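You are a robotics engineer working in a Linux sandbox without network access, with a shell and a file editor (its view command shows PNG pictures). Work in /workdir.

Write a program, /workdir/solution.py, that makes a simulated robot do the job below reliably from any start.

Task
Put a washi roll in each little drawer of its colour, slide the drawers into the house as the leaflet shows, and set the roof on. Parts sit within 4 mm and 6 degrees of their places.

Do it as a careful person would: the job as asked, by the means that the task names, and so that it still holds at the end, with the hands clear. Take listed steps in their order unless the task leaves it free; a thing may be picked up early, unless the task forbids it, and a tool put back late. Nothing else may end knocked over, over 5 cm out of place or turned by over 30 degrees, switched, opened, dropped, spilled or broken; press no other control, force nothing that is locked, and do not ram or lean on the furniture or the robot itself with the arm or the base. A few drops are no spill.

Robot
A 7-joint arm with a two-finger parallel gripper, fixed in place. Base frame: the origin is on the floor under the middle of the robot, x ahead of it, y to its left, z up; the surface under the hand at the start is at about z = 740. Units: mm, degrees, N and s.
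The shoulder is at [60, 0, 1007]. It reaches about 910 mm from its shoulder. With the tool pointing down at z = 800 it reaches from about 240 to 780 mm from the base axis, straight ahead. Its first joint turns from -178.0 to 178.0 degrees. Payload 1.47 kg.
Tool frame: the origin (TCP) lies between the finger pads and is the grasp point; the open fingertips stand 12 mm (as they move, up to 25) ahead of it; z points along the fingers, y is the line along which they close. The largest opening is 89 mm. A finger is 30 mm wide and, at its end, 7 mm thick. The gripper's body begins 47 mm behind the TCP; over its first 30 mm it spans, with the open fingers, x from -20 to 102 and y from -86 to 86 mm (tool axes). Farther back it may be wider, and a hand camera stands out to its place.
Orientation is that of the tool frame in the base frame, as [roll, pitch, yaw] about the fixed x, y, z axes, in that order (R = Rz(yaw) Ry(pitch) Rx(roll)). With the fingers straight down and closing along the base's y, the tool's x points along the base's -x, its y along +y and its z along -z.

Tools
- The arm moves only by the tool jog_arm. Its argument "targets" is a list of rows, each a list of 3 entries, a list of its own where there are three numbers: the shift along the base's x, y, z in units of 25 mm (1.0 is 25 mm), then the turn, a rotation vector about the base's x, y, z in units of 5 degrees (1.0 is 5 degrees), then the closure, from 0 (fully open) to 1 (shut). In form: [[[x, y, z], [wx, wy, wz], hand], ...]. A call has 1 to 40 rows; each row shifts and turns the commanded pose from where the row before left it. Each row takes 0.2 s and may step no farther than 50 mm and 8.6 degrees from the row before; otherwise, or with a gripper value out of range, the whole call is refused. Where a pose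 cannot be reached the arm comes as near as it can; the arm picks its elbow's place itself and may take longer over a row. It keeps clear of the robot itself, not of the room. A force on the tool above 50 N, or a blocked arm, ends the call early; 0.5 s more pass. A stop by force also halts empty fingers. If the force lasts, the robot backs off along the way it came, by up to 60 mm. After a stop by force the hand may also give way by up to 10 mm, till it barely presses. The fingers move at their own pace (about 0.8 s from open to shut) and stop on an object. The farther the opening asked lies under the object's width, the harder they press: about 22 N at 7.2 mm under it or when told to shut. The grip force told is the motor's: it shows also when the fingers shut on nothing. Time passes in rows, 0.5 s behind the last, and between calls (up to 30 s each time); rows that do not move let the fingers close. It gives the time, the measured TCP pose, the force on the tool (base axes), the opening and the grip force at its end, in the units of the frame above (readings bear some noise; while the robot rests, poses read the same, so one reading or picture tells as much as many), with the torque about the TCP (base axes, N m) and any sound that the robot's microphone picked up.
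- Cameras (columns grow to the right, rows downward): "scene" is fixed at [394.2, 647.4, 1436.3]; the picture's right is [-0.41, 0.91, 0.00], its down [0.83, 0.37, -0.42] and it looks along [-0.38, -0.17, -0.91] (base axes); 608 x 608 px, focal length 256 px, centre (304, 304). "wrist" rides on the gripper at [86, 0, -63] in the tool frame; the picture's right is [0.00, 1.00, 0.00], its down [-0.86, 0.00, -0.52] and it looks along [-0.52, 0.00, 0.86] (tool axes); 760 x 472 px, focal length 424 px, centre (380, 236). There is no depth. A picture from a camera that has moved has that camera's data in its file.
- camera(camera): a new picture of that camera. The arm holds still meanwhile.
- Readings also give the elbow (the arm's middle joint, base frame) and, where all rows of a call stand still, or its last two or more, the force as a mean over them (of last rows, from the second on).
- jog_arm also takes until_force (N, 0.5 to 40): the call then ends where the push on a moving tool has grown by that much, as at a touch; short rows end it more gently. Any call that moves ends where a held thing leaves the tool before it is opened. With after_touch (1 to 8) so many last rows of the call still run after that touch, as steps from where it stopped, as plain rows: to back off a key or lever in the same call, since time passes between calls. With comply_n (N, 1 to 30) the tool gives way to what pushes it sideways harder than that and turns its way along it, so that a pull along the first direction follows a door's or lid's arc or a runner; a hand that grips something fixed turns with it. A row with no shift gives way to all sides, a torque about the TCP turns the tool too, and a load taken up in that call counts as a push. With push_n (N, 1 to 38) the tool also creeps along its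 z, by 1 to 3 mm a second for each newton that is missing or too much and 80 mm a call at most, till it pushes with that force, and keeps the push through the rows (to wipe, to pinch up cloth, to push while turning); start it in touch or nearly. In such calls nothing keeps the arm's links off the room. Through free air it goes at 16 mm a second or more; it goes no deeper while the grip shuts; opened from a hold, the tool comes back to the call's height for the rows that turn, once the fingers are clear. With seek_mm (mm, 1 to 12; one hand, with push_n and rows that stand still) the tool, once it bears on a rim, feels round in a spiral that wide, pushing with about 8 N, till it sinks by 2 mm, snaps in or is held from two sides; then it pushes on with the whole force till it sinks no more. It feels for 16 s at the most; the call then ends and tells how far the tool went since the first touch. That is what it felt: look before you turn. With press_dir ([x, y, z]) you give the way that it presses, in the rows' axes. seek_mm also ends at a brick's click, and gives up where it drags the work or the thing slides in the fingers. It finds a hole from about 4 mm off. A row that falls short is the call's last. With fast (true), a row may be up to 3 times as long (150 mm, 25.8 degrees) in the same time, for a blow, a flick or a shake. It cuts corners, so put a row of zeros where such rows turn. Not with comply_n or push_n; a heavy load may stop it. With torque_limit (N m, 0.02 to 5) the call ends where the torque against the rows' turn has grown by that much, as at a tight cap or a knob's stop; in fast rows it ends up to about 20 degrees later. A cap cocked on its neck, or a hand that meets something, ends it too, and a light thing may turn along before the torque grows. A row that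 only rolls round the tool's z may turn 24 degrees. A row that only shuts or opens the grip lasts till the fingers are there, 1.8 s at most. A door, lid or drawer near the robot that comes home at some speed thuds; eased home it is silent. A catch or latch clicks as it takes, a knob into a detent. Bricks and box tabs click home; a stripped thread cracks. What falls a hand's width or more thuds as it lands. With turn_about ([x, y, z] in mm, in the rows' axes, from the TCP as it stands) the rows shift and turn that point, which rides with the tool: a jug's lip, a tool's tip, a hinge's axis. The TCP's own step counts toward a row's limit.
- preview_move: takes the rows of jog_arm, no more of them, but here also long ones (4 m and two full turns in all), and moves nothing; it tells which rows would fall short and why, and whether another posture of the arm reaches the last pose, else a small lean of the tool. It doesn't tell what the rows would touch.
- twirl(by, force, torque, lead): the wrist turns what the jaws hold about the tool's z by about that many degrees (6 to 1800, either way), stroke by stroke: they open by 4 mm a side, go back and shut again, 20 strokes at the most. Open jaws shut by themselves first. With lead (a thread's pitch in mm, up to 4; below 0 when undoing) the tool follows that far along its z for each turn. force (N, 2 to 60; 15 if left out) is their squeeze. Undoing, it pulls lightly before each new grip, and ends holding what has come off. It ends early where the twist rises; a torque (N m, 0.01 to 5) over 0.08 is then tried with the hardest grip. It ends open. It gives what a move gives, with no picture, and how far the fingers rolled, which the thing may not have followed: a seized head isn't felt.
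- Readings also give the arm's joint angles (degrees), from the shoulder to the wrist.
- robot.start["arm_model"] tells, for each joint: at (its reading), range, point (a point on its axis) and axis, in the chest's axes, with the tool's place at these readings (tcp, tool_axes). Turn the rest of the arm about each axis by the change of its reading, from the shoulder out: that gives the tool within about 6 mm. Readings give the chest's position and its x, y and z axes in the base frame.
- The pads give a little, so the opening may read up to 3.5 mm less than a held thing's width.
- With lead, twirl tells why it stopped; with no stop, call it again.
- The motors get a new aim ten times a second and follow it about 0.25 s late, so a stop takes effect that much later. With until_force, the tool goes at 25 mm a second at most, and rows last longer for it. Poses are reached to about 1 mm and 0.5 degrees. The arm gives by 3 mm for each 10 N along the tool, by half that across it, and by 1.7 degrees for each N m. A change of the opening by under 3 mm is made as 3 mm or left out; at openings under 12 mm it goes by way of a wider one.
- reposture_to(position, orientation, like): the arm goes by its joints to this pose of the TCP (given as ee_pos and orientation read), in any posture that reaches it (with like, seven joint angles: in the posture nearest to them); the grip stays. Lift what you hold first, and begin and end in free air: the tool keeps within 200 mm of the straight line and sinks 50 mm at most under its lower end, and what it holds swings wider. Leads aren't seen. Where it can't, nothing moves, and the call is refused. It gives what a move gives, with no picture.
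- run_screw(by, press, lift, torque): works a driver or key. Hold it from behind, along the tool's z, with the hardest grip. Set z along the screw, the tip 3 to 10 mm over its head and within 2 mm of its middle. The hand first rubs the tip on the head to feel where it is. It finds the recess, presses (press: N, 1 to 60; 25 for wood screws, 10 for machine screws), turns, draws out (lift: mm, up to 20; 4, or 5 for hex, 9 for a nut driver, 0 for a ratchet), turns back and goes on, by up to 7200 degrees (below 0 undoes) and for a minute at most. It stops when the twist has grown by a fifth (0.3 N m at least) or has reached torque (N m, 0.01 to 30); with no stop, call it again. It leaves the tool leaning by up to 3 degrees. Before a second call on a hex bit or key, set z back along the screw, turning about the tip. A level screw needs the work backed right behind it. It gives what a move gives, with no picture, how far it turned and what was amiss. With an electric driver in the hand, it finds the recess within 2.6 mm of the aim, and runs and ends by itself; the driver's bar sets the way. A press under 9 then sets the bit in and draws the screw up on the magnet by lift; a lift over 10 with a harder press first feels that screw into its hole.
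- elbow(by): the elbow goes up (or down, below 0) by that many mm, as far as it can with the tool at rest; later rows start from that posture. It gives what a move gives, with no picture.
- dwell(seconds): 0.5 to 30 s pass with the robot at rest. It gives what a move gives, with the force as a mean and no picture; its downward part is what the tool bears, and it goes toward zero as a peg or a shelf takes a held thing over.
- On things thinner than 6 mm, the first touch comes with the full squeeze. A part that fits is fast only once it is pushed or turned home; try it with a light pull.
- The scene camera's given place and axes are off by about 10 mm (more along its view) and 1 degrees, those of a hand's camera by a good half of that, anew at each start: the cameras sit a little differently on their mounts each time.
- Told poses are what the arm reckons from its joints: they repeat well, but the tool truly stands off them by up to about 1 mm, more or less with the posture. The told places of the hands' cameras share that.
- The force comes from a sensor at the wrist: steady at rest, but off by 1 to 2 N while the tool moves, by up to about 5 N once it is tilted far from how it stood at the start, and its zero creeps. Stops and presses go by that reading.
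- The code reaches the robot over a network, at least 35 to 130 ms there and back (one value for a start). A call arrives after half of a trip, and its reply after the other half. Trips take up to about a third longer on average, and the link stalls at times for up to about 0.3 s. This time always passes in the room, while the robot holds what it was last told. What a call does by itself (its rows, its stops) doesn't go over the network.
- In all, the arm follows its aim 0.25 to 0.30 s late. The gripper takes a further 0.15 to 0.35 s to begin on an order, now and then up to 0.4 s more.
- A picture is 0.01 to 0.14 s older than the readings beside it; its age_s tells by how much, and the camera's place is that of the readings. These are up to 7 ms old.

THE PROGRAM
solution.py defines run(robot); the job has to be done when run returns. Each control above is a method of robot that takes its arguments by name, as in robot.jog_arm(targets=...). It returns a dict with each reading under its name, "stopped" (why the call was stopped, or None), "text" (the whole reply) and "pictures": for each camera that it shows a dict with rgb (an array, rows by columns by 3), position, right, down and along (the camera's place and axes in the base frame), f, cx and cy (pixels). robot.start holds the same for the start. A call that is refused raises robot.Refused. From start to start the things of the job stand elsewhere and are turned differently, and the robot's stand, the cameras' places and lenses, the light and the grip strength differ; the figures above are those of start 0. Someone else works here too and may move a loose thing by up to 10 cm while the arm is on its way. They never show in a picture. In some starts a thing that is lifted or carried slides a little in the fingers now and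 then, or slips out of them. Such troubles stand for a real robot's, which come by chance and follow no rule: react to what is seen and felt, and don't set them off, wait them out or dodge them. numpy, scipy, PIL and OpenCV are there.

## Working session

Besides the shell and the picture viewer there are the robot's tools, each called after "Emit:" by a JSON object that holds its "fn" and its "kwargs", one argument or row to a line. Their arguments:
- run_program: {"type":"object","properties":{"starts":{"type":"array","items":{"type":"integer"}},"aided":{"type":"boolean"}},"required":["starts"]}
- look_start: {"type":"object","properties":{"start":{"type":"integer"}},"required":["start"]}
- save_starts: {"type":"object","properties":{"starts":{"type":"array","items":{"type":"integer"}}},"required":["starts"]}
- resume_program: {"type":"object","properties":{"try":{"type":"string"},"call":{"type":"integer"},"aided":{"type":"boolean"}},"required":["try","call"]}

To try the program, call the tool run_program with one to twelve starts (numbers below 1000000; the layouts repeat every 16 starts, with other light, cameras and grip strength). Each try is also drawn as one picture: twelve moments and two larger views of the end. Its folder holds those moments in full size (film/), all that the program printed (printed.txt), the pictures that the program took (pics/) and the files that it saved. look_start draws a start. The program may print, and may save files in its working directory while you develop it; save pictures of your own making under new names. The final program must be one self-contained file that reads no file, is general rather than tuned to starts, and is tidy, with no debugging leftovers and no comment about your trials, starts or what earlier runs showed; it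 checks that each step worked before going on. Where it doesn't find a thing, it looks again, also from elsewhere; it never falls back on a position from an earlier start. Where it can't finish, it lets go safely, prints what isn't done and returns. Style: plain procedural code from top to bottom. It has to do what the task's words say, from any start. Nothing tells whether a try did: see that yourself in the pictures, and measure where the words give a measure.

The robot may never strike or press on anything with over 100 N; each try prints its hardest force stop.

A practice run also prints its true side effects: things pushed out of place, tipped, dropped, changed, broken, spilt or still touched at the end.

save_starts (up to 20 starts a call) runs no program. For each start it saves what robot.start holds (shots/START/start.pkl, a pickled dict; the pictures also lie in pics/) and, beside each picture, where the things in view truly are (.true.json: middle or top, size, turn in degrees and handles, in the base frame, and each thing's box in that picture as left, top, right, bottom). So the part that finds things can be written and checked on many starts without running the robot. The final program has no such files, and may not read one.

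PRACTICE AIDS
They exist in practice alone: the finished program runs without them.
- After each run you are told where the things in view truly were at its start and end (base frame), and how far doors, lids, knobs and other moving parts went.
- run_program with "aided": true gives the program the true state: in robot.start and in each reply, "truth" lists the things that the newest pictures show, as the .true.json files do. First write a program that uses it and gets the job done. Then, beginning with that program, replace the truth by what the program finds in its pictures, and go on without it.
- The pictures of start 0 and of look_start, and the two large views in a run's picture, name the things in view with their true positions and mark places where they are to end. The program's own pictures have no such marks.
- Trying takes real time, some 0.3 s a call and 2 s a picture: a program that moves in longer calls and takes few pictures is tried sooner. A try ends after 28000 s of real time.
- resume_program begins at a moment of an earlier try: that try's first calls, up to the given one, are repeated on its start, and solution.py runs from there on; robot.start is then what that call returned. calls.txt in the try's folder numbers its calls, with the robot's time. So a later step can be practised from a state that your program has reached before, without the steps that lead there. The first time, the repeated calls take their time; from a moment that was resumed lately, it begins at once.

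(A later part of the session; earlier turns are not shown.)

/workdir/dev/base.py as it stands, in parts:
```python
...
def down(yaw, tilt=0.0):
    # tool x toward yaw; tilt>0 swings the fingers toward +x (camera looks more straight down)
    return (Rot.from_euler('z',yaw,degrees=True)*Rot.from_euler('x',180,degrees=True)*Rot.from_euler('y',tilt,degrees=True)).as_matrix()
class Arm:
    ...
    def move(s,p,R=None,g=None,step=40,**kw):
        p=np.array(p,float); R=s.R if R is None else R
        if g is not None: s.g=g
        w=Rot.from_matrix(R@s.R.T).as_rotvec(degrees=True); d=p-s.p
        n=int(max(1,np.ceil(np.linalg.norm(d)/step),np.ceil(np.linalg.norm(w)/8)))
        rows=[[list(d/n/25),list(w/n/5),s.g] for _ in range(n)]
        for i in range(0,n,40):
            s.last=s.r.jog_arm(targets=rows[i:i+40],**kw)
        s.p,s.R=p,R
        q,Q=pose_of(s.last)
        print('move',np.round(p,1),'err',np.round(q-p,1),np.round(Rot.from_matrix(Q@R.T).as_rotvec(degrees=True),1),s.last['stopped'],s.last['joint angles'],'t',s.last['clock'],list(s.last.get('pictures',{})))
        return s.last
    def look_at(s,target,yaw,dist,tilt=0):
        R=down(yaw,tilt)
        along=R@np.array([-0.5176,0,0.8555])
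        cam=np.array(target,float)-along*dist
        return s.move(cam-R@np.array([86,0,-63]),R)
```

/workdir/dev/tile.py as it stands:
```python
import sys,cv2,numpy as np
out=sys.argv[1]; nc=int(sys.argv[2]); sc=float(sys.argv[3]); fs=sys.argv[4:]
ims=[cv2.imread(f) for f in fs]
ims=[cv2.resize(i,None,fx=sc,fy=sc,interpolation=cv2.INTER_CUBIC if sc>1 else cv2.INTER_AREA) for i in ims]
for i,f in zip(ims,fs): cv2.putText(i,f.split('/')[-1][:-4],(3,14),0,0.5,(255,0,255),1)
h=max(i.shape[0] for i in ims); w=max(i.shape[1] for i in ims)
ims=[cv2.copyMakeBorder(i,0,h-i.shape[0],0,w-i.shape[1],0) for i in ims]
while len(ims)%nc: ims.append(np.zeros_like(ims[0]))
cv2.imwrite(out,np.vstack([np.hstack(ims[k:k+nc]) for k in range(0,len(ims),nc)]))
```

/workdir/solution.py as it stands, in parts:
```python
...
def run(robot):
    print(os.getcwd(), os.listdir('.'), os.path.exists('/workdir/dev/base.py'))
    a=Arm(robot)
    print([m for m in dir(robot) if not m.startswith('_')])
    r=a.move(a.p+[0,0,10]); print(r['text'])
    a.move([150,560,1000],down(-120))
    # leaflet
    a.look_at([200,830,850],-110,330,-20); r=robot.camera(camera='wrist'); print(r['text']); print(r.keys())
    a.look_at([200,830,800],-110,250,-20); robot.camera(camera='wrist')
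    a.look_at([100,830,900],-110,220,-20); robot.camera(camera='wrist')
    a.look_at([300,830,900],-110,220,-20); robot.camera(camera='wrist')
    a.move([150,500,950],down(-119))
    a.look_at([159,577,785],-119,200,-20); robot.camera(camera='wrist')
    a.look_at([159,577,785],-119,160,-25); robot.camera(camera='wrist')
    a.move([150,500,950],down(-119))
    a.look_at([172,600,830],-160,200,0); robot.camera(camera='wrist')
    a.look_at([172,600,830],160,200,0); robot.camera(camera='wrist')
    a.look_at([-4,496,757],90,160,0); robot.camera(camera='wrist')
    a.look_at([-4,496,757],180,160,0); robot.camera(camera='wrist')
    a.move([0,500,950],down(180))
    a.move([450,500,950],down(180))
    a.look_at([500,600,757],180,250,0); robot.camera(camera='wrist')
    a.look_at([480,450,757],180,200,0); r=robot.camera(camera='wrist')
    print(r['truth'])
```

View /workdir/dev/t.png

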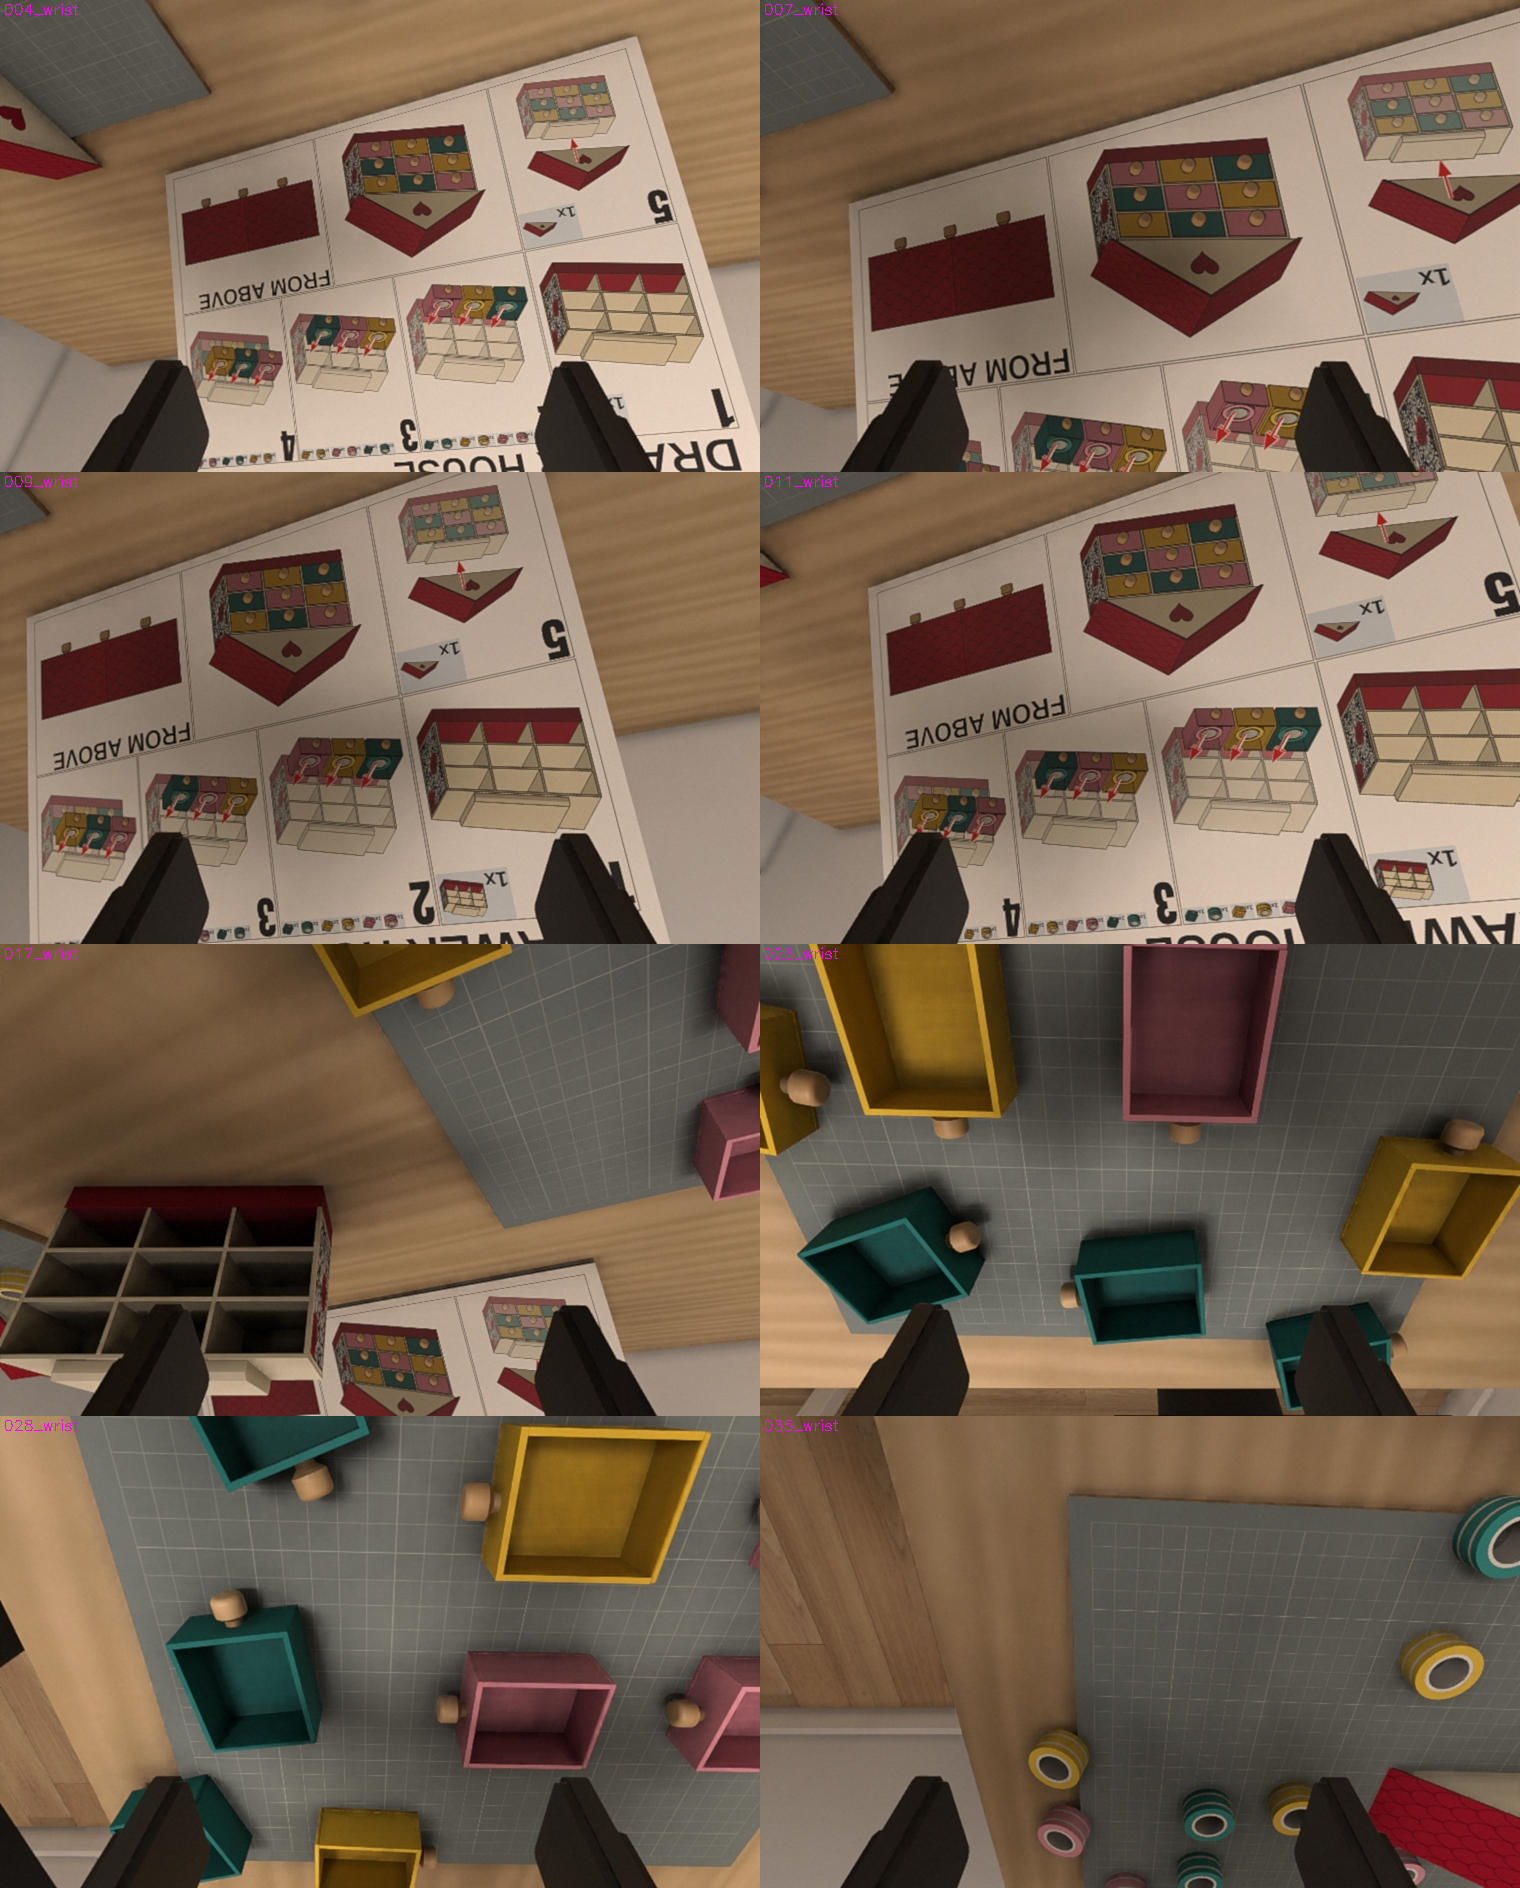

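```bash
cd /workdir && python3 - <<'E'
s=open('dev/base.py').read()
s=s.replace("        print('move'","        if np.linalg.norm(q-p)>5 or s.last['stopped']: s.p=q; print('  SHORT',s.last['text'][:300])\n        print('move'")
open('dev/base.py','w').write(s)
E
python3 -c "
import json,cv2
print(cv2.__version__, hasattr(cv2,'SIFT_create'))
import scipy,numpy; print(scipy.__version__,numpy.__version__)
for t in json.load(open('shots/1/pics/000_scene.true.json'))['things']: print(t['name'],t['centre'],t['yaw'],t['tilt'])"
cat dev/base.py > solution.py; cat >> solution.py <<'E'

def run(robot):
    a=Arm(robot)
    def shot(t,yaw,d,tilt=0):
        a.look_at(t,yaw,d,tilt); robot.camera(camera='wrist')
    H=np.array([147,558,800.]); F=np.array([128,539,785.])
    shot(H,-135,260); shot(F,-135,190,-15); shot(F,-135,170,-25); shot(F,-165,190,-15)
    shot(H+[0,0,20],170,210); shot(H+[0,0,20],135,200,-10); shot(H+[0,0,20],90,200); shot(H+[0,0,20],45,200,-10); shot(H+[0,0,30],90,200,25)
    a.move(a.p+[0,0,50])
    T=np.array([10,494,757.])
    shot(T,90,170,25); shot(T,135,150); shot(T,195,150,-10); shot(T,105,150,-15); shot(T,20,150)
    a.move(a.p+[0,0,150]); a.move([400,500,950],down(90))
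    Q=np.array([550,600,770.])
    shot(Q,60,240); shot(Q,10,200,-10); shot(Q,100,220,-10); shot(Q,160,220,-10); shot(Q,190,220,-15)
    shot([392,468,755],180,150); shot([392,468,755],90,150,20)
    a.move([260,420,900],down(135))
    a.move([240,420,790],down(135))
    for g in (0,0.3,0.5,0.65,0.8,1.0):
        a.move([240,420,780],g=g)
        r=robot.jog_arm(targets=[[[0,0,0],[0,0,0],g]]*6); robot.camera(camera='wrist')
        r=robot.jog_arm(targets=[[[0,0,-0.08],[0,0,0],g]]*20,until_force=3)
        print('touch',g,r['opening'],r['ee_pos'],r['force'],r['stopped'])
        r=robot.dwell(seconds=0.5); print(r['ee_pos'],r['force'])
        a.p=np.array(r['ee_pos'])
    print(r['text'])
    a.move([240,420,900])
E
```

```text
4.12.0 True
1.16.1 2.3.5
drawer house [147.0, 558.0, 789.0] -45.0 0
teal matchbox tray [-143.0, 422.0, 757.0] 178.0 0
teal washi roll [392.0, 468.0, 753.0] -66.0 0
yellow matchbox tray [10.0, 494.0, 757.0] -65.0 0
yellow washi roll [504.0, 544.0, 753.0] -35.0 0
pink matchbox tray [-92.0, 601.0, 757.0] 43.0 0
pink washi roll [369.0, 561.0, 753.0] -96.0 0
yellow matchbox tray [-85.0, 427.0, 757.0] 1.0 0
yellow washi roll [615.0, 439.0, 753.0] -171.0 0
pink matchbox tray [-178.0, 593.0, 757.0] -86.0 0
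pink washi roll [342.0, 361.0, 753.0] 167.0 23
teal matchbox tray [-9.0, 658.0, 757.0] 93.0 0
teal washi roll [613.0, 536.0, 753.0] 37.0 0
pink matchbox tray [-79.0, 504.0, 757.0] 9.0 0
pink washi roll [568.0, 345.0, 751.0] 161.0 15
teal matchbox tray [3.0, 383.0, 757.0] -42.0 0
```

Emit:
{"fn": "run_program", "kwargs": {
  "starts": [1]
}}

```text
start 1: the program ran to its end; ended at 95 s after 78 calls; force stops 0; side effects: none; picture: runs/004_start1/film.png
truly, at the start (base frame, mm): drawer house middle [147.0, 558.0, 789.0], turned -45.0 degrees; teal matchbox tray middle [-143.0, 422.0, 757.0], turned 178.0 degrees; teal washi roll middle [392.0, 468.0, 753.0], turned -66.0 degrees; yellow matchbox tray middle [10.0, 494.0, 757.0], turned -65.0 degrees; yellow washi roll middle [504.0, 544.0, 753.0], turned -35.0 degrees; pink matchbox tray middle [-92.0, 601.0, 757.0], turned 43.0 degrees; pink washi roll middle [369.0, 561.0, 753.0], turned -96.0 degrees; yellow matchbox tray middle [-85.0, 427.0, 757.0], turned 1.0 degrees; yellow washi roll middle [615.0, 439.0, 753.0], turned -171.0 degrees; pink matchbox tray middle [-178.0, 593.0, 757.0], turned -86.0 degrees; pink washi roll middle [342.0, 361.0, 753.0], turned 167.0 degrees; teal matchbox tray middle [-9.0, 658.0, 757.0], turned 93.0 degrees; teal washi roll middle [613.0, 536.0, 753.0], turned 37.0 degrees; pink matchbox tray middle [-79.0, 504.0, 757.0], turned 9.0 degrees; pink washi roll middle [568.0, 345.0, 751.0], turned 161.0 degrees; teal matchbox tray middle [3.0, 383.0, 757.0], turned -42.0 degrees
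truly, at the end (base frame, mm): drawer house middle [147.0, 558.0, 789.0], turned -45.0 degrees; teal matchbox tray middle [-143.0, 422.0, 757.0], turned 178.0 degrees; teal washi roll middle [392.0, 468.0, 753.0], turned -66.0 degrees; yellow matchbox tray middle [-7.0, 582.0, 757.0], turned -66.0 degrees; yellow washi roll middle [504.0, 544.0, 753.0], turned -35.0 degrees; pink matchbox tray middle [-92.0, 601.0, 757.0], turned 43.0 degrees; pink washi roll middle [369.0, 561.0, 753.0], turned -96.0 degrees; yellow matchbox tray middle [-85.0, 427.0, 757.0], turned 1.0 degrees; yellow washi roll middle [615.0, 439.0, 753.0], turned -171.0 degrees; pink matchbox tray middle [-178.0, 593.0, 757.0], turned -86.0 degrees; pink washi roll middle [342.0, 361.0, 753.0], turned 167.0 degrees; teal matchbox tray middle [-9.0, 658.0, 757.0], turned 93.0 degrees; teal washi roll middle [613.0, 536.0, 753.0], turned 37.0 degrees; pink matchbox tray middle [-79.0, 504.0, 757.0], turned 9.0 degrees; pink washi roll middle [568.0, 345.0, 751.0], turned 161.0 degrees; teal matchbox tray middle [3.0, 383.0, 757.0], turned -42.0 degrees
, 0.7] stopped in row 12: the force on the tool changed by as much as was asked; the commanded pose now lies on the row's line, as far along as the tool got
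[239.8, 421.4, 761.1] [-0.1, 0.3, 0.4]
move [240. 420. 780.] err [-0.2 -0.4 -0.6] [  1.2  11.  -81.6] None [62.2, 15.0, 2.4, 134.4, 19.0, 28.2, -5.2] t 59.2 []
touch 0.3 62.0 [239.7, 420.0, 767.1] [-0.2, 0.4, 0.6] stopped in row 9: the force on the tool changed by as much as was asked; the commanded pose now lies on the row's line, as far along as the tool got
[239.8, 419.9, 767.1] [-0.2, 0.6, 0.5]
move [240. 420. 780.] err [ 0.5  0.2 -0.2] [  1.2  11.  -81.6] None [61.9, 15.0, 2.6, 134.3, 18.8, 28.3, -5.1] t 66.3 []
touch 0.5 45.0 [240.0, 420.3, 768.4] [0.1, 0.1, 0.3] stopped in row 8: the force on the tool changed by as much as was asked; the commanded pose now lies on the row's line, as far along as the tool got
[239.9, 420.2, 768.4] [0.0, 0.3, 0.1]
move [240. 420. 780.] err [-0.2 -0.1 -0.1] [  1.2  11.  -81.6] None [61.8, 15.0, 2.8, 134.4, 18.6, 28.2, -5.0] t 73.2 []
touch 0.65 30.7 [239.6, 420.2, 768.5] [0.4, 0.2, 0.4] stopped in row 8: the force on the tool changed by as much as was asked; the commanded pose now lies on the row's line, as far along as the tool got
[239.5, 420.1, 768.5] [0.3, 0.3, 0.3]
move [240. 420. 780.] err [ 0.5 -0.5 -0.2] [  1.2  11.  -81.6] None [61.4, 15.0, 3.0, 134.4, 18.5, 28.2, -5.0] t 80.0 []
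touch 0.8 18.0 [240.6, 419.5, 767.8] [0.2, 0.6, 0.4] stopped in row 8: the force on the tool changed by as much as was asked; the commanded pose now lies on the row's line, as far along as the tool got
[240.4, 419.4, 767.8] [0.3, 0.6, 0.2]
move [240. 420. 780.] err [ 0.6 -0.2  0.2] [  1.2  11.  -81.6] None [61.2, 14.9, 3.2, 134.4, 18.4, 28.3, -4.9] t 87.0 []
touch 1.0 0.0 [240.1, 420.3, 765.3] [0.5, 0.2, 0.7] stopped in row 10: the force on the tool changed by as much as was asked; the commanded pose now lies on the row's line, as far along as the tool got
[240.0, 420.3, 765.3] [0.5, 0.2, 0.1]
clock: 92.7
ee_pos: [240.0, 420.3, 765.3]
orientation: [-170.0, -1.8, 53.0]
force: [0.5, 0.2, 0.1]
mean force: [0.64, 0.15, 0.16]
moment: [-0.04, 0.08, 0.02]
opening: 0.0
grasp_force: 22.0
joint angles: [60.9, 17.3, 3.8, 134.3, 19.1, 26.0, -5.7]
elbow: [123.9, 122.0, 1271.1]
chest position: [-0.0, -0.1, 1007.0]
chest axes: [[1.0, 0.0, 0.0], [0.0, 1.0, 0.0], [0.0, 0.0, 1.0]]
move [240. 420. 900.] err [ 0.8  0.4 -1.2] [  1.2  11.  -81.6] None [60.1, 0.4, 3.0, 129.5, 12.9, 47.3, 1.3] t 95.0 []
```

```bash
cd /workdir && grep -a "^move" runs/004_start1/printed.txt | head -26| cut -c1-200; P=runs/004_start1/pics; ls $P/*wrist.png | tr '\n' ' '; python3 dev/tile.py dev/t.png 2 1 $(ls $P/*wrist.png | sed -n 2,9p)
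```

```text
move [112.7 523.7 959.4] err [ 0.  0. -0.] [-0.  -0.1 -0. ] None [87.0, 11.1, -2.9, 104.6, 0.4, 64.3, -141.1] t 2.1 []
move [101.4 512.4 878. ] err [-0.2 -0.3  0.6] [-0.2  0.1 -0.4] None [90.7, 8.4, -2.5, 125.7, -16.8, 36.3, -123.6] t 3.5 []
move [102.1 513.1 858.9] err [ 0.1 -0.2 -0.6] [ 0.  -0.1 -0. ] None [94.7, 8.9, -6.3, 131.4, -38.8, 26.4, -103.2] t 4.7 []
move [ 91.6 529.2 878. ] err [-0.6 -0.3  0.1] [ 0.2 -0.  -0. ] None [99.2, 15.0, -8.2, 115.3, -17.1, 47.4, -92.2] t 6.4 []
move [124.6 561.9 936.7] err [-0.1 -0.3 -0.4] [ 0.1 -0.   0. ] None [90.4, 19.7, -8.1, 96.7, 3.0, 63.6, -88.5] t 8.2 []
move [121.5 583.5 923.4] err [0.6 0.1 0.8] [-0.  -0.1 -0.3] None [98.2, 31.0, -15.3, 82.0, 0.0, 74.3, -50.1] t 10.0 []
move [147.  575.5 928.1] err [ 0.2 -0.4  0.7] [0.2 0.1 0.1] None [97.7, 24.3, -19.8, 92.8, 9.0, 64.3, -14.5] t 12.0 []
move [172.5 583.5 923.4] err [-0.6 -0.5  0.1] [ 0.  -0.3  0.2] None [94.6, 36.0, -25.3, 75.8, 19.1, 80.7, 22.6] t 14.1 []
move [147.  528.2 935.4] err [-0.2 -0.6  0.5] [ 0.  -0.4  0.2] None [101.3, 0.8, -21.1, 131.1, 10.3, 23.8, -18.6] t 16.5 []
move [147.  528.2 985.4] err [-0.8  0.  -0.2] [ 0.  -0.3 -0. ] None [100.2, -3.6, -20.2, 126.9, 5.4, 31.9, -14.3] t 17.7 []
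move [ 10.  461.  832.6] err [-0.5  0.   0.7] [ 0.  -0.2  0. ] None [103.9, 3.3, -10.5, 149.4, -22.8, 2.7, 26.1] t 19.6 []
move [ 15.9 488.1 822.3] err [-0.4 -0.1  0.6] [-0.1 -0.   0.1] None [91.0, 15.7, 4.4, 122.9, -1.8, 41.6, -38.6] t 21.9 []
move [  7.  493.2 822.8] err [-0.3 -0.3  0.1] [-0.1 -0.   0.1] None [91.7, 16.4, 7.9, 122.3, -18.4, 41.9, -82.0] t 24.3 []
move [  7.7 502.5 822.3] err [-0.1  0.4  0.8] [ 0.1 -0.2  0.1] None [98.9, 27.7, -2.3, 102.3, -1.3, 64.7, -7.6] t 27.5 []
move [  2.1 491.1 822.3] err [0.1 0.2 1. ] [ 0.1 -0.2  0. ] None [111.2, 16.8, -14.8, 121.9, 6.0, 41.9, 72.5] t 30.6 []
move [  2.1 491.1 972.3] err [-0.1 -0.3  0.1] [ 0.1 -0.2  0.1] None [109.9, 4.6, -13.5, 110.7, 1.0, 64.8, 75.9] t 32.2 []
move [400. 500. 950.] err [-0.3  1.   1.1] [-0.1  0.2  0.5] None [74.2, 29.4, -24.4, 82.3, 12.5, 71.1, -42.0] t 34.9 []
move [569.1 633.1 912.3] err [-89.1 -70.6  21.2] [ 0.2 -0.2 15.9] None [56.5, 66.5, -19.1, 19.7, 17.5, 94.4, -25.8] t 36.7 []
move [585.5 606.3 873.4] err [-105.   -44.    59.1] [ 7.2 -8.  65.2] None [56.3, 67.0, -19.1, 19.0, 17.6, 94.7, -25.3] t 37.7 []
move [541.5 648.4 888.5] err [-60.4 -86.4  42.4] [ 10.2  -0.3 -23.1] None [56.7, 66.0, -19.2, 21.3, 17.5, 93.7, -26.9] t 38.8 []
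move [503.8 616.8 888.5] err [-23.1 -54.4  40.9] [  9.6   5.4 -81.5] None [56.6, 62.9, -13.8, 26.8, 12.3, 90.8, -27.9] t 39.8 []
move [491.6 589.7 883.7] err [-1.2 -0.4  1.4] [ 12.9  10.8 -80.6] None [55.8, 71.9, -5.7, 18.2, 2.0, 86.1, -54.0] t 41.8 []
move [400.4 468.  820.3] err [-1.3  1.3  0.3] [ -6.8   8.5 -81.4] None [50.5, 34.5, 1.0, 92.9, 8.7, 58.9, -51.8] t 43.9 []
move [392.  437.8 813.5] err [-0.4  0.9  0.1] [  8.3  34.7 -74.1] None [48.1, 19.7, 3.3, 125.3, 58.9, 20.4, -10.9] t 47.2 []
move [260. 420. 900.] err [0.  1.5 0.8] [  1.3  10.9 -81.5] None [59.1, 1.9, 1.8, 127.3, 12.8, 48.2, -0.6] t 49.4 []
move [240. 420. 790.] err [-0.7  0.8  0.9] [  1.1  11.1 -81.6] None [59.6, 13.4, 4.9, 134.2, 17.1, 29.9, -3.5] t 50.7 []
runs/004_start1/pics/000_wrist.png runs/004_start1/pics/002_wrist.png runs/004_start1/pics/004_wrist.png runs/004_start1/pics/006_wrist.png runs/004_start1/pics/009_wrist.png runs/004_start1/pics/011_wrist.png runs/004_start1/pics/013_wrist.png runs/004_start1/pics/016_wrist.png runs/004_start1/pics/018_wrist.png runs/004_start1/pics/020_wrist.png runs/004_start1/pics/024_wrist.png runs/004_start1/pics/026_wrist.png runs/004_start1/pics/029_wrist.png runs/004_start1/pics/031_wrist.png runs/004_start1/pics/034_wrist.png runs/004_start1/pics/039_wrist.png runs/004_start1/pics/041_wrist.png runs/004_start1/pics/043_wrist.png runs/004_start1/pics/045_wrist.png runs/004_start1/pics/048_wrist.png runs/004_start1/pics/050_wrist.png runs/004_start1/pics/053_wrist.png runs/004_start1/pics/059_wrist.png runs/004_start1/pics/065_wrist.png runs/004_start1/pics/071_wrist.png runs/004_start1/pics/077_wrist.png runs/004_start1/pics/083_wrist.png runs/004_start1/pics/089_wrist.png 
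```

View /workdir/dev/t.png

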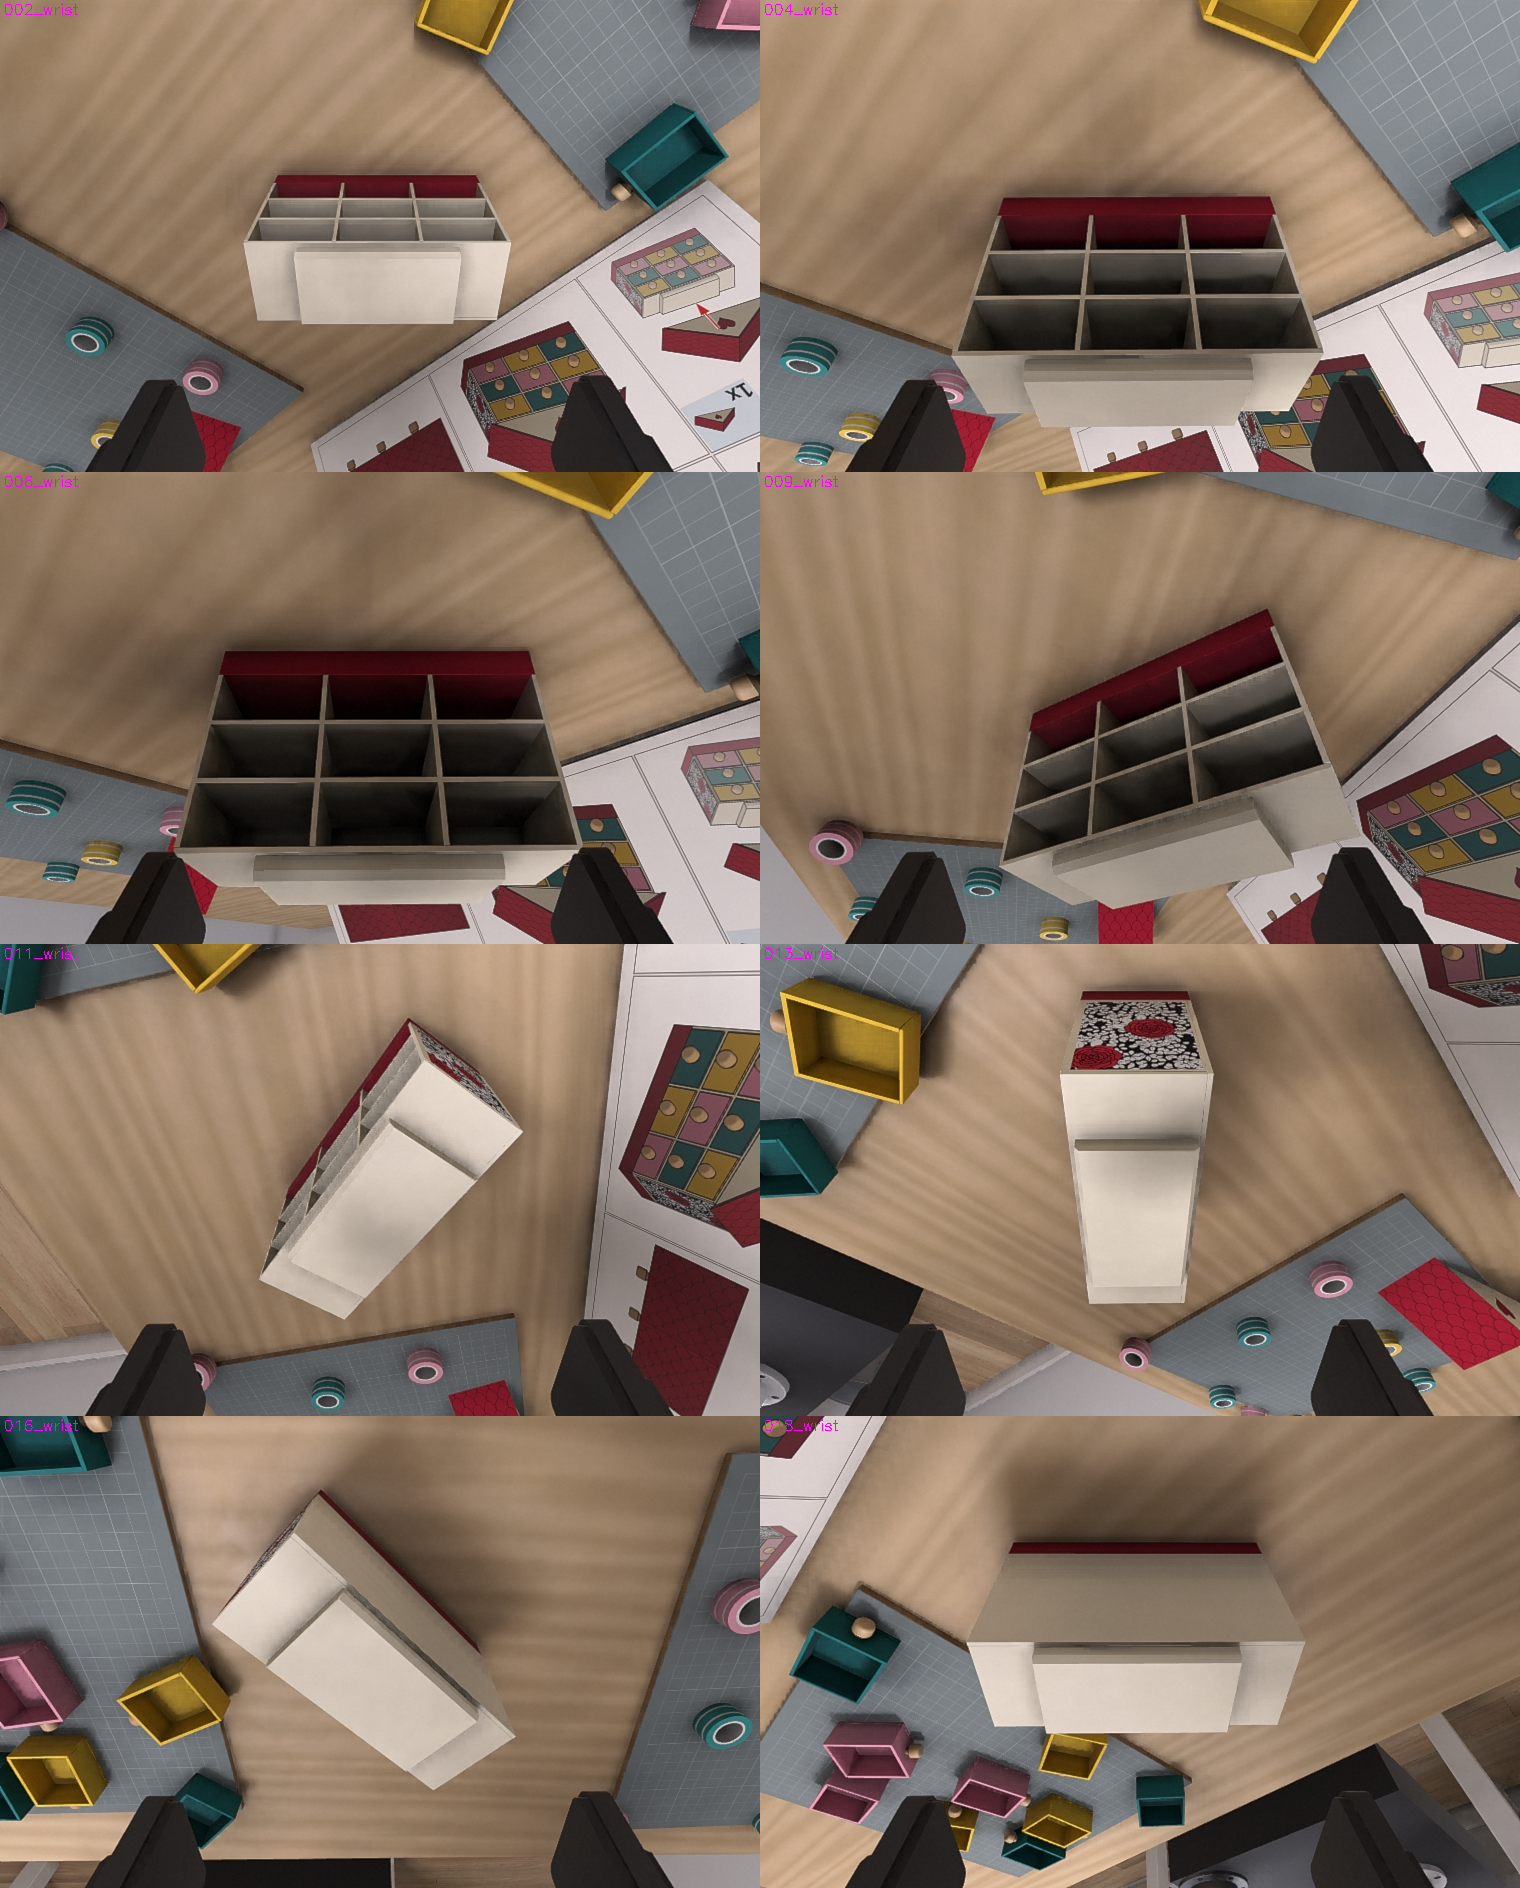

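```bash
cd /workdir && P=runs/004_start1/pics; python3 dev/tile.py dev/t.png 2 1 $P/{026,029,031,039,045,048,065,089}_wrist.png
```

```text
(no output)
```

View /workdir/dev/t.png

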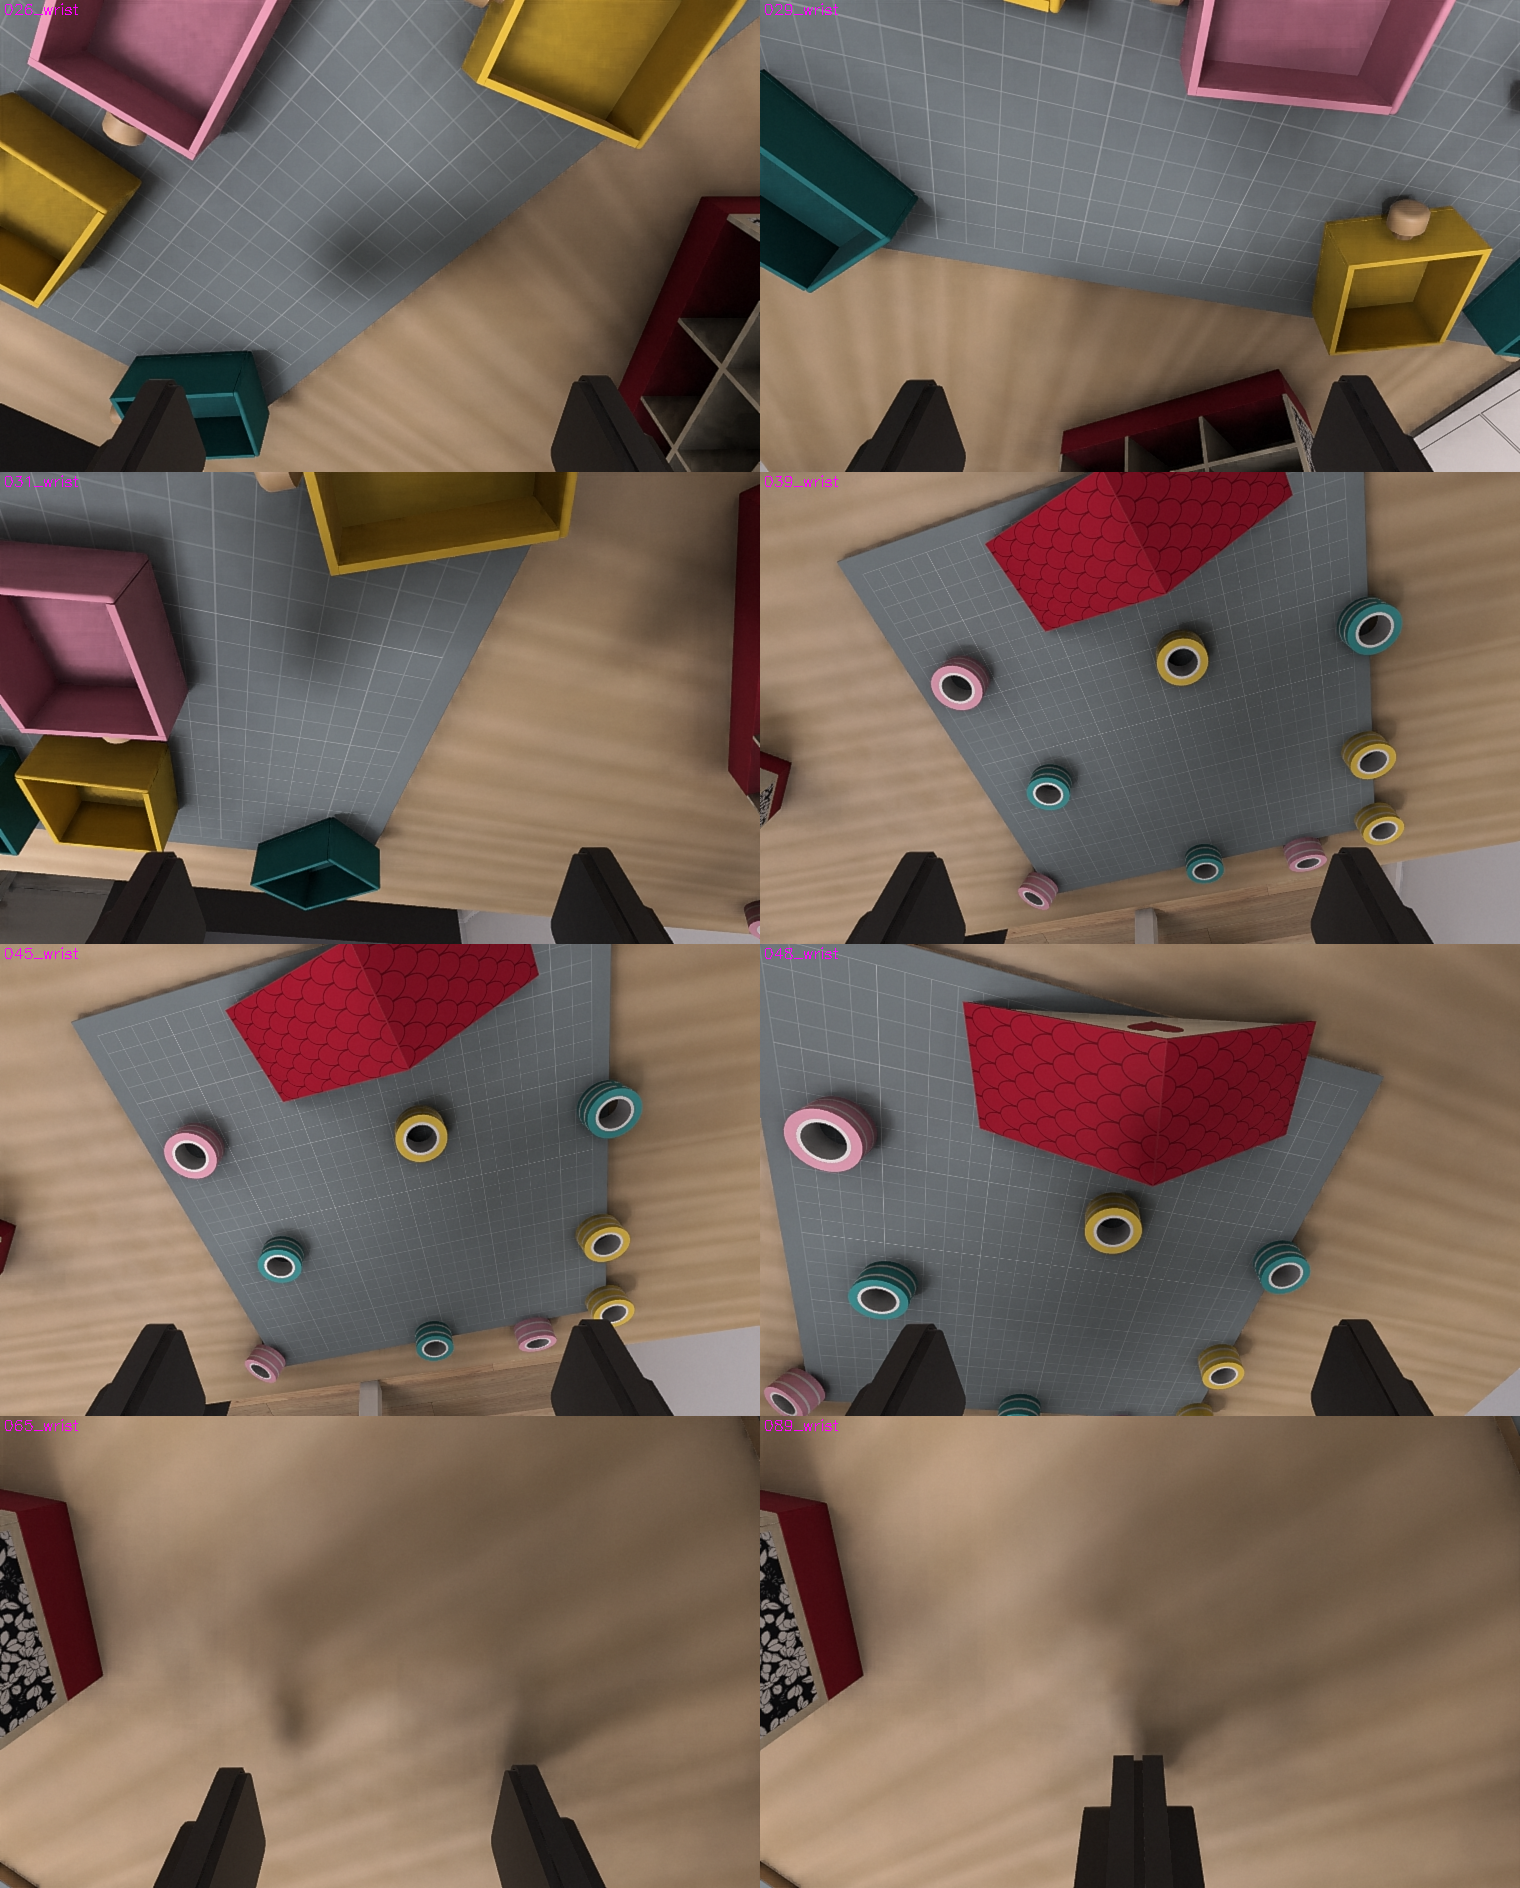

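```bash
cd /workdir && cat > dev/lay.py <<'E'
import pickle,numpy as np,cv2,json
def proj(p,P):
    d=P-p['position']; z=d@p['along']; return np.stack([p['cx']+p['f']*(d@p['right'])/z,p['cy']+p['f']*(d@p['down'])/z],-1)
tiles=[]
for i in range(16):
    s=pickle.load(open(f'shots/{i}/start.pkl','rb'))
    t=json.load(open(f'shots/{i}/pics/000_scene.true.json'))['things']
    rad=lambda x: np.hypot(x['centre'][0]-60,x['centre'][1]); az=lambda x: np.degrees(np.arctan2(x['centre'][1],x['centre'][0]-60))
    h=t[0]; T=[x for x in t if 'tray' in x['name']]; R=[x for x in t if 'roll' in x['name']]
    print(i,'house r%.0f az%.0f front-rel %.0f'%(rad(h),az(h),(h['yaw']-90-az(h)+180)%360-180),'| trays r %.0f..%.0f az %.0f..%.0f'%(min(map(rad,T)),max(map(rad,T)),min(map(az,T)),max(map(az,T))),'tilt',[x['tilt'] for x in T if x['tilt']],'| rolls r %.0f..%.0f az %.0f..%.0f'%(min(map(rad,R)),max(map(rad,R)),min(map(az,R)),max(map(az,R))),[x['tilt'] for x in R if x['tilt']],'start az %.0f'%np.degrees(np.arctan2(s['ee_pos'][1],s['ee_pos'][0]-60)))
    a=np.radians(az(h)); e1=np.array([np.sin(a),-np.cos(a),0]); e2=np.array([np.cos(a),np.sin(a),0])
    U,V=np.meshgrid(np.arange(-600,600,2.5),np.arange(900,150,-2.5))
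    P=np.array([60,0,750])+U[...,None]*e1+V[...,None]*e2
    uv=proj(s['pictures']['scene'],P).astype(np.float32)
    im=cv2.remap(s['pictures']['scene']['rgb'],uv[...,0],uv[...,1],cv2.INTER_LINEAR)[:,:,::-1].copy()
    cv2.circle(im,(240,360),int(720/2.5),(255,0,255),1)
    c=np.array(h['centre'])-[60,0,0]; f=np.array([np.sin(np.radians(h['yaw'])),-np.cos(np.radians(h['yaw'])),0])
    px=lambda q:(int((q@e1+600)/2.5),int((900-q@e2)/2.5))
    cv2.line(im,px(c),px(c+190*f),(255,0,0),2); cv2.putText(im,str(i),(5,25),0,0.8,(0,0,255),2)
    tiles.append(im)
cv2.imwrite('dev/t.png',np.vstack([np.hstack(tiles[k:k+4]) for k in range(0,16,4)]))
E
python3 dev/lay.py; grep -a -A1 "^touch" runs/004_start1/printed.txt | cut -c1-60
```

```text
0 house r610 az79 front-rel 162 | trays r 410..689 az 97..120 tilt [] | rolls r 551..782 az 41..63 [15, 15] start az 99
1 house r565 az81 front-rel 144 | trays r 387..662 az 96..116 tilt [] | rolls r 458..770 az 34..61 [23, 15] start az 103
2 house r514 az78 front-rel 80 | trays r 387..636 az 91..125 tilt [] | rolls r 489..815 az 33..57 [21] start az 16
3 house r576 az85 front-rel 107 | trays r 426..701 az 94..126 tilt [11] | rolls r 491..811 az 39..66 [16] start az 82
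4 house r474 az-29 front-rel -25 | trays r 220..507 az -5..47 tilt [] | rolls r 439..731 az -70..-51 [15, 14] start az -47
5 house r442 az-33 front-rel 16 | trays r 227..474 az -8..33 tilt [11] | rolls r 429..738 az -73..-48 [16, 15] start az -98
6 house r467 az77 front-rel 67 | trays r 340..616 az 103..139 tilt [9] | rolls r 396..650 az 40..67 [21, 21, 24, 16] start az 42
7 house r570 az80 front-rel 49 | trays r 398..624 az 91..113 tilt [9] | rolls r 545..792 az 37..57 [] start az 75
8 house r504 az73 front-rel -41 | trays r 368..615 az 97..135 tilt [12] | rolls r 453..685 az 33..65 [] start az 41
9 house r567 az83 front-rel 179 | trays r 396..653 az 101..134 tilt [] | rolls r 422..646 az 37..66 [24] start az 85
10 house r531 az77 front-rel 42 | trays r 377..624 az 93..122 tilt [13] | rolls r 534..733 az 33..63 [17, 15] start az 18
11 house r384 az-15 front-rel -88 | trays r 249..550 az 5..53 tilt [9, 9] | rolls r 477..610 az -67..-30 [17, 16] start az -72
12 house r472 az73 front-rel -115 | trays r 351..604 az 98..138 tilt [12, 12, 14] | rolls r 517..701 az 34..66 [19, 20] start az 96
13 house r504 az76 front-rel -107 | trays r 328..579 az 94..124 tilt [10] | rolls r 445..709 az 30..56 [17, 15, 23] start az 93
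14 house r493 az74 front-rel 4 | trays r 329..606 az 97..116 tilt [12] | rolls r 402..726 az 32..55 [17, 19] start az 79
15 house r613 az52 front-rel 36 | trays r 509..759 az 63..88 tilt [12] | rolls r 497..684 az 5..34 [15] start az 22
touch 0 88.7 [239.8, 421.4, 761.0] [0.0, 0.2, 0.7] stopped i
[239.8, 421.4, 761.1] [-0.1, 0.3, 0.4]
--
touch 0.3 62.0 [239.7, 420.0, 767.1] [-0.2, 0.4, 0.6] stoppe
[239.8, 419.9, 767.1] [-0.2, 0.6, 0.5]
--
touch 0.5 45.0 [240.0, 420.3, 768.4] [0.1, 0.1, 0.3] stopped
[239.9, 420.2, 768.4] [0.0, 0.3, 0.1]
--
touch 0.65 30.7 [239.6, 420.2, 768.5] [0.4, 0.2, 0.4] stoppe
[239.5, 420.1, 768.5] [0.3, 0.3, 0.3]
--
touch 0.8 18.0 [240.6, 419.5, 767.8] [0.2, 0.6, 0.4] stopped
[240.4, 419.4, 767.8] [0.3, 0.6, 0.2]
--
touch 1.0 0.0 [240.1, 420.3, 765.3] [0.5, 0.2, 0.7] stopped 
[240.0, 420.3, 765.3] [0.5, 0.2, 0.1]
```

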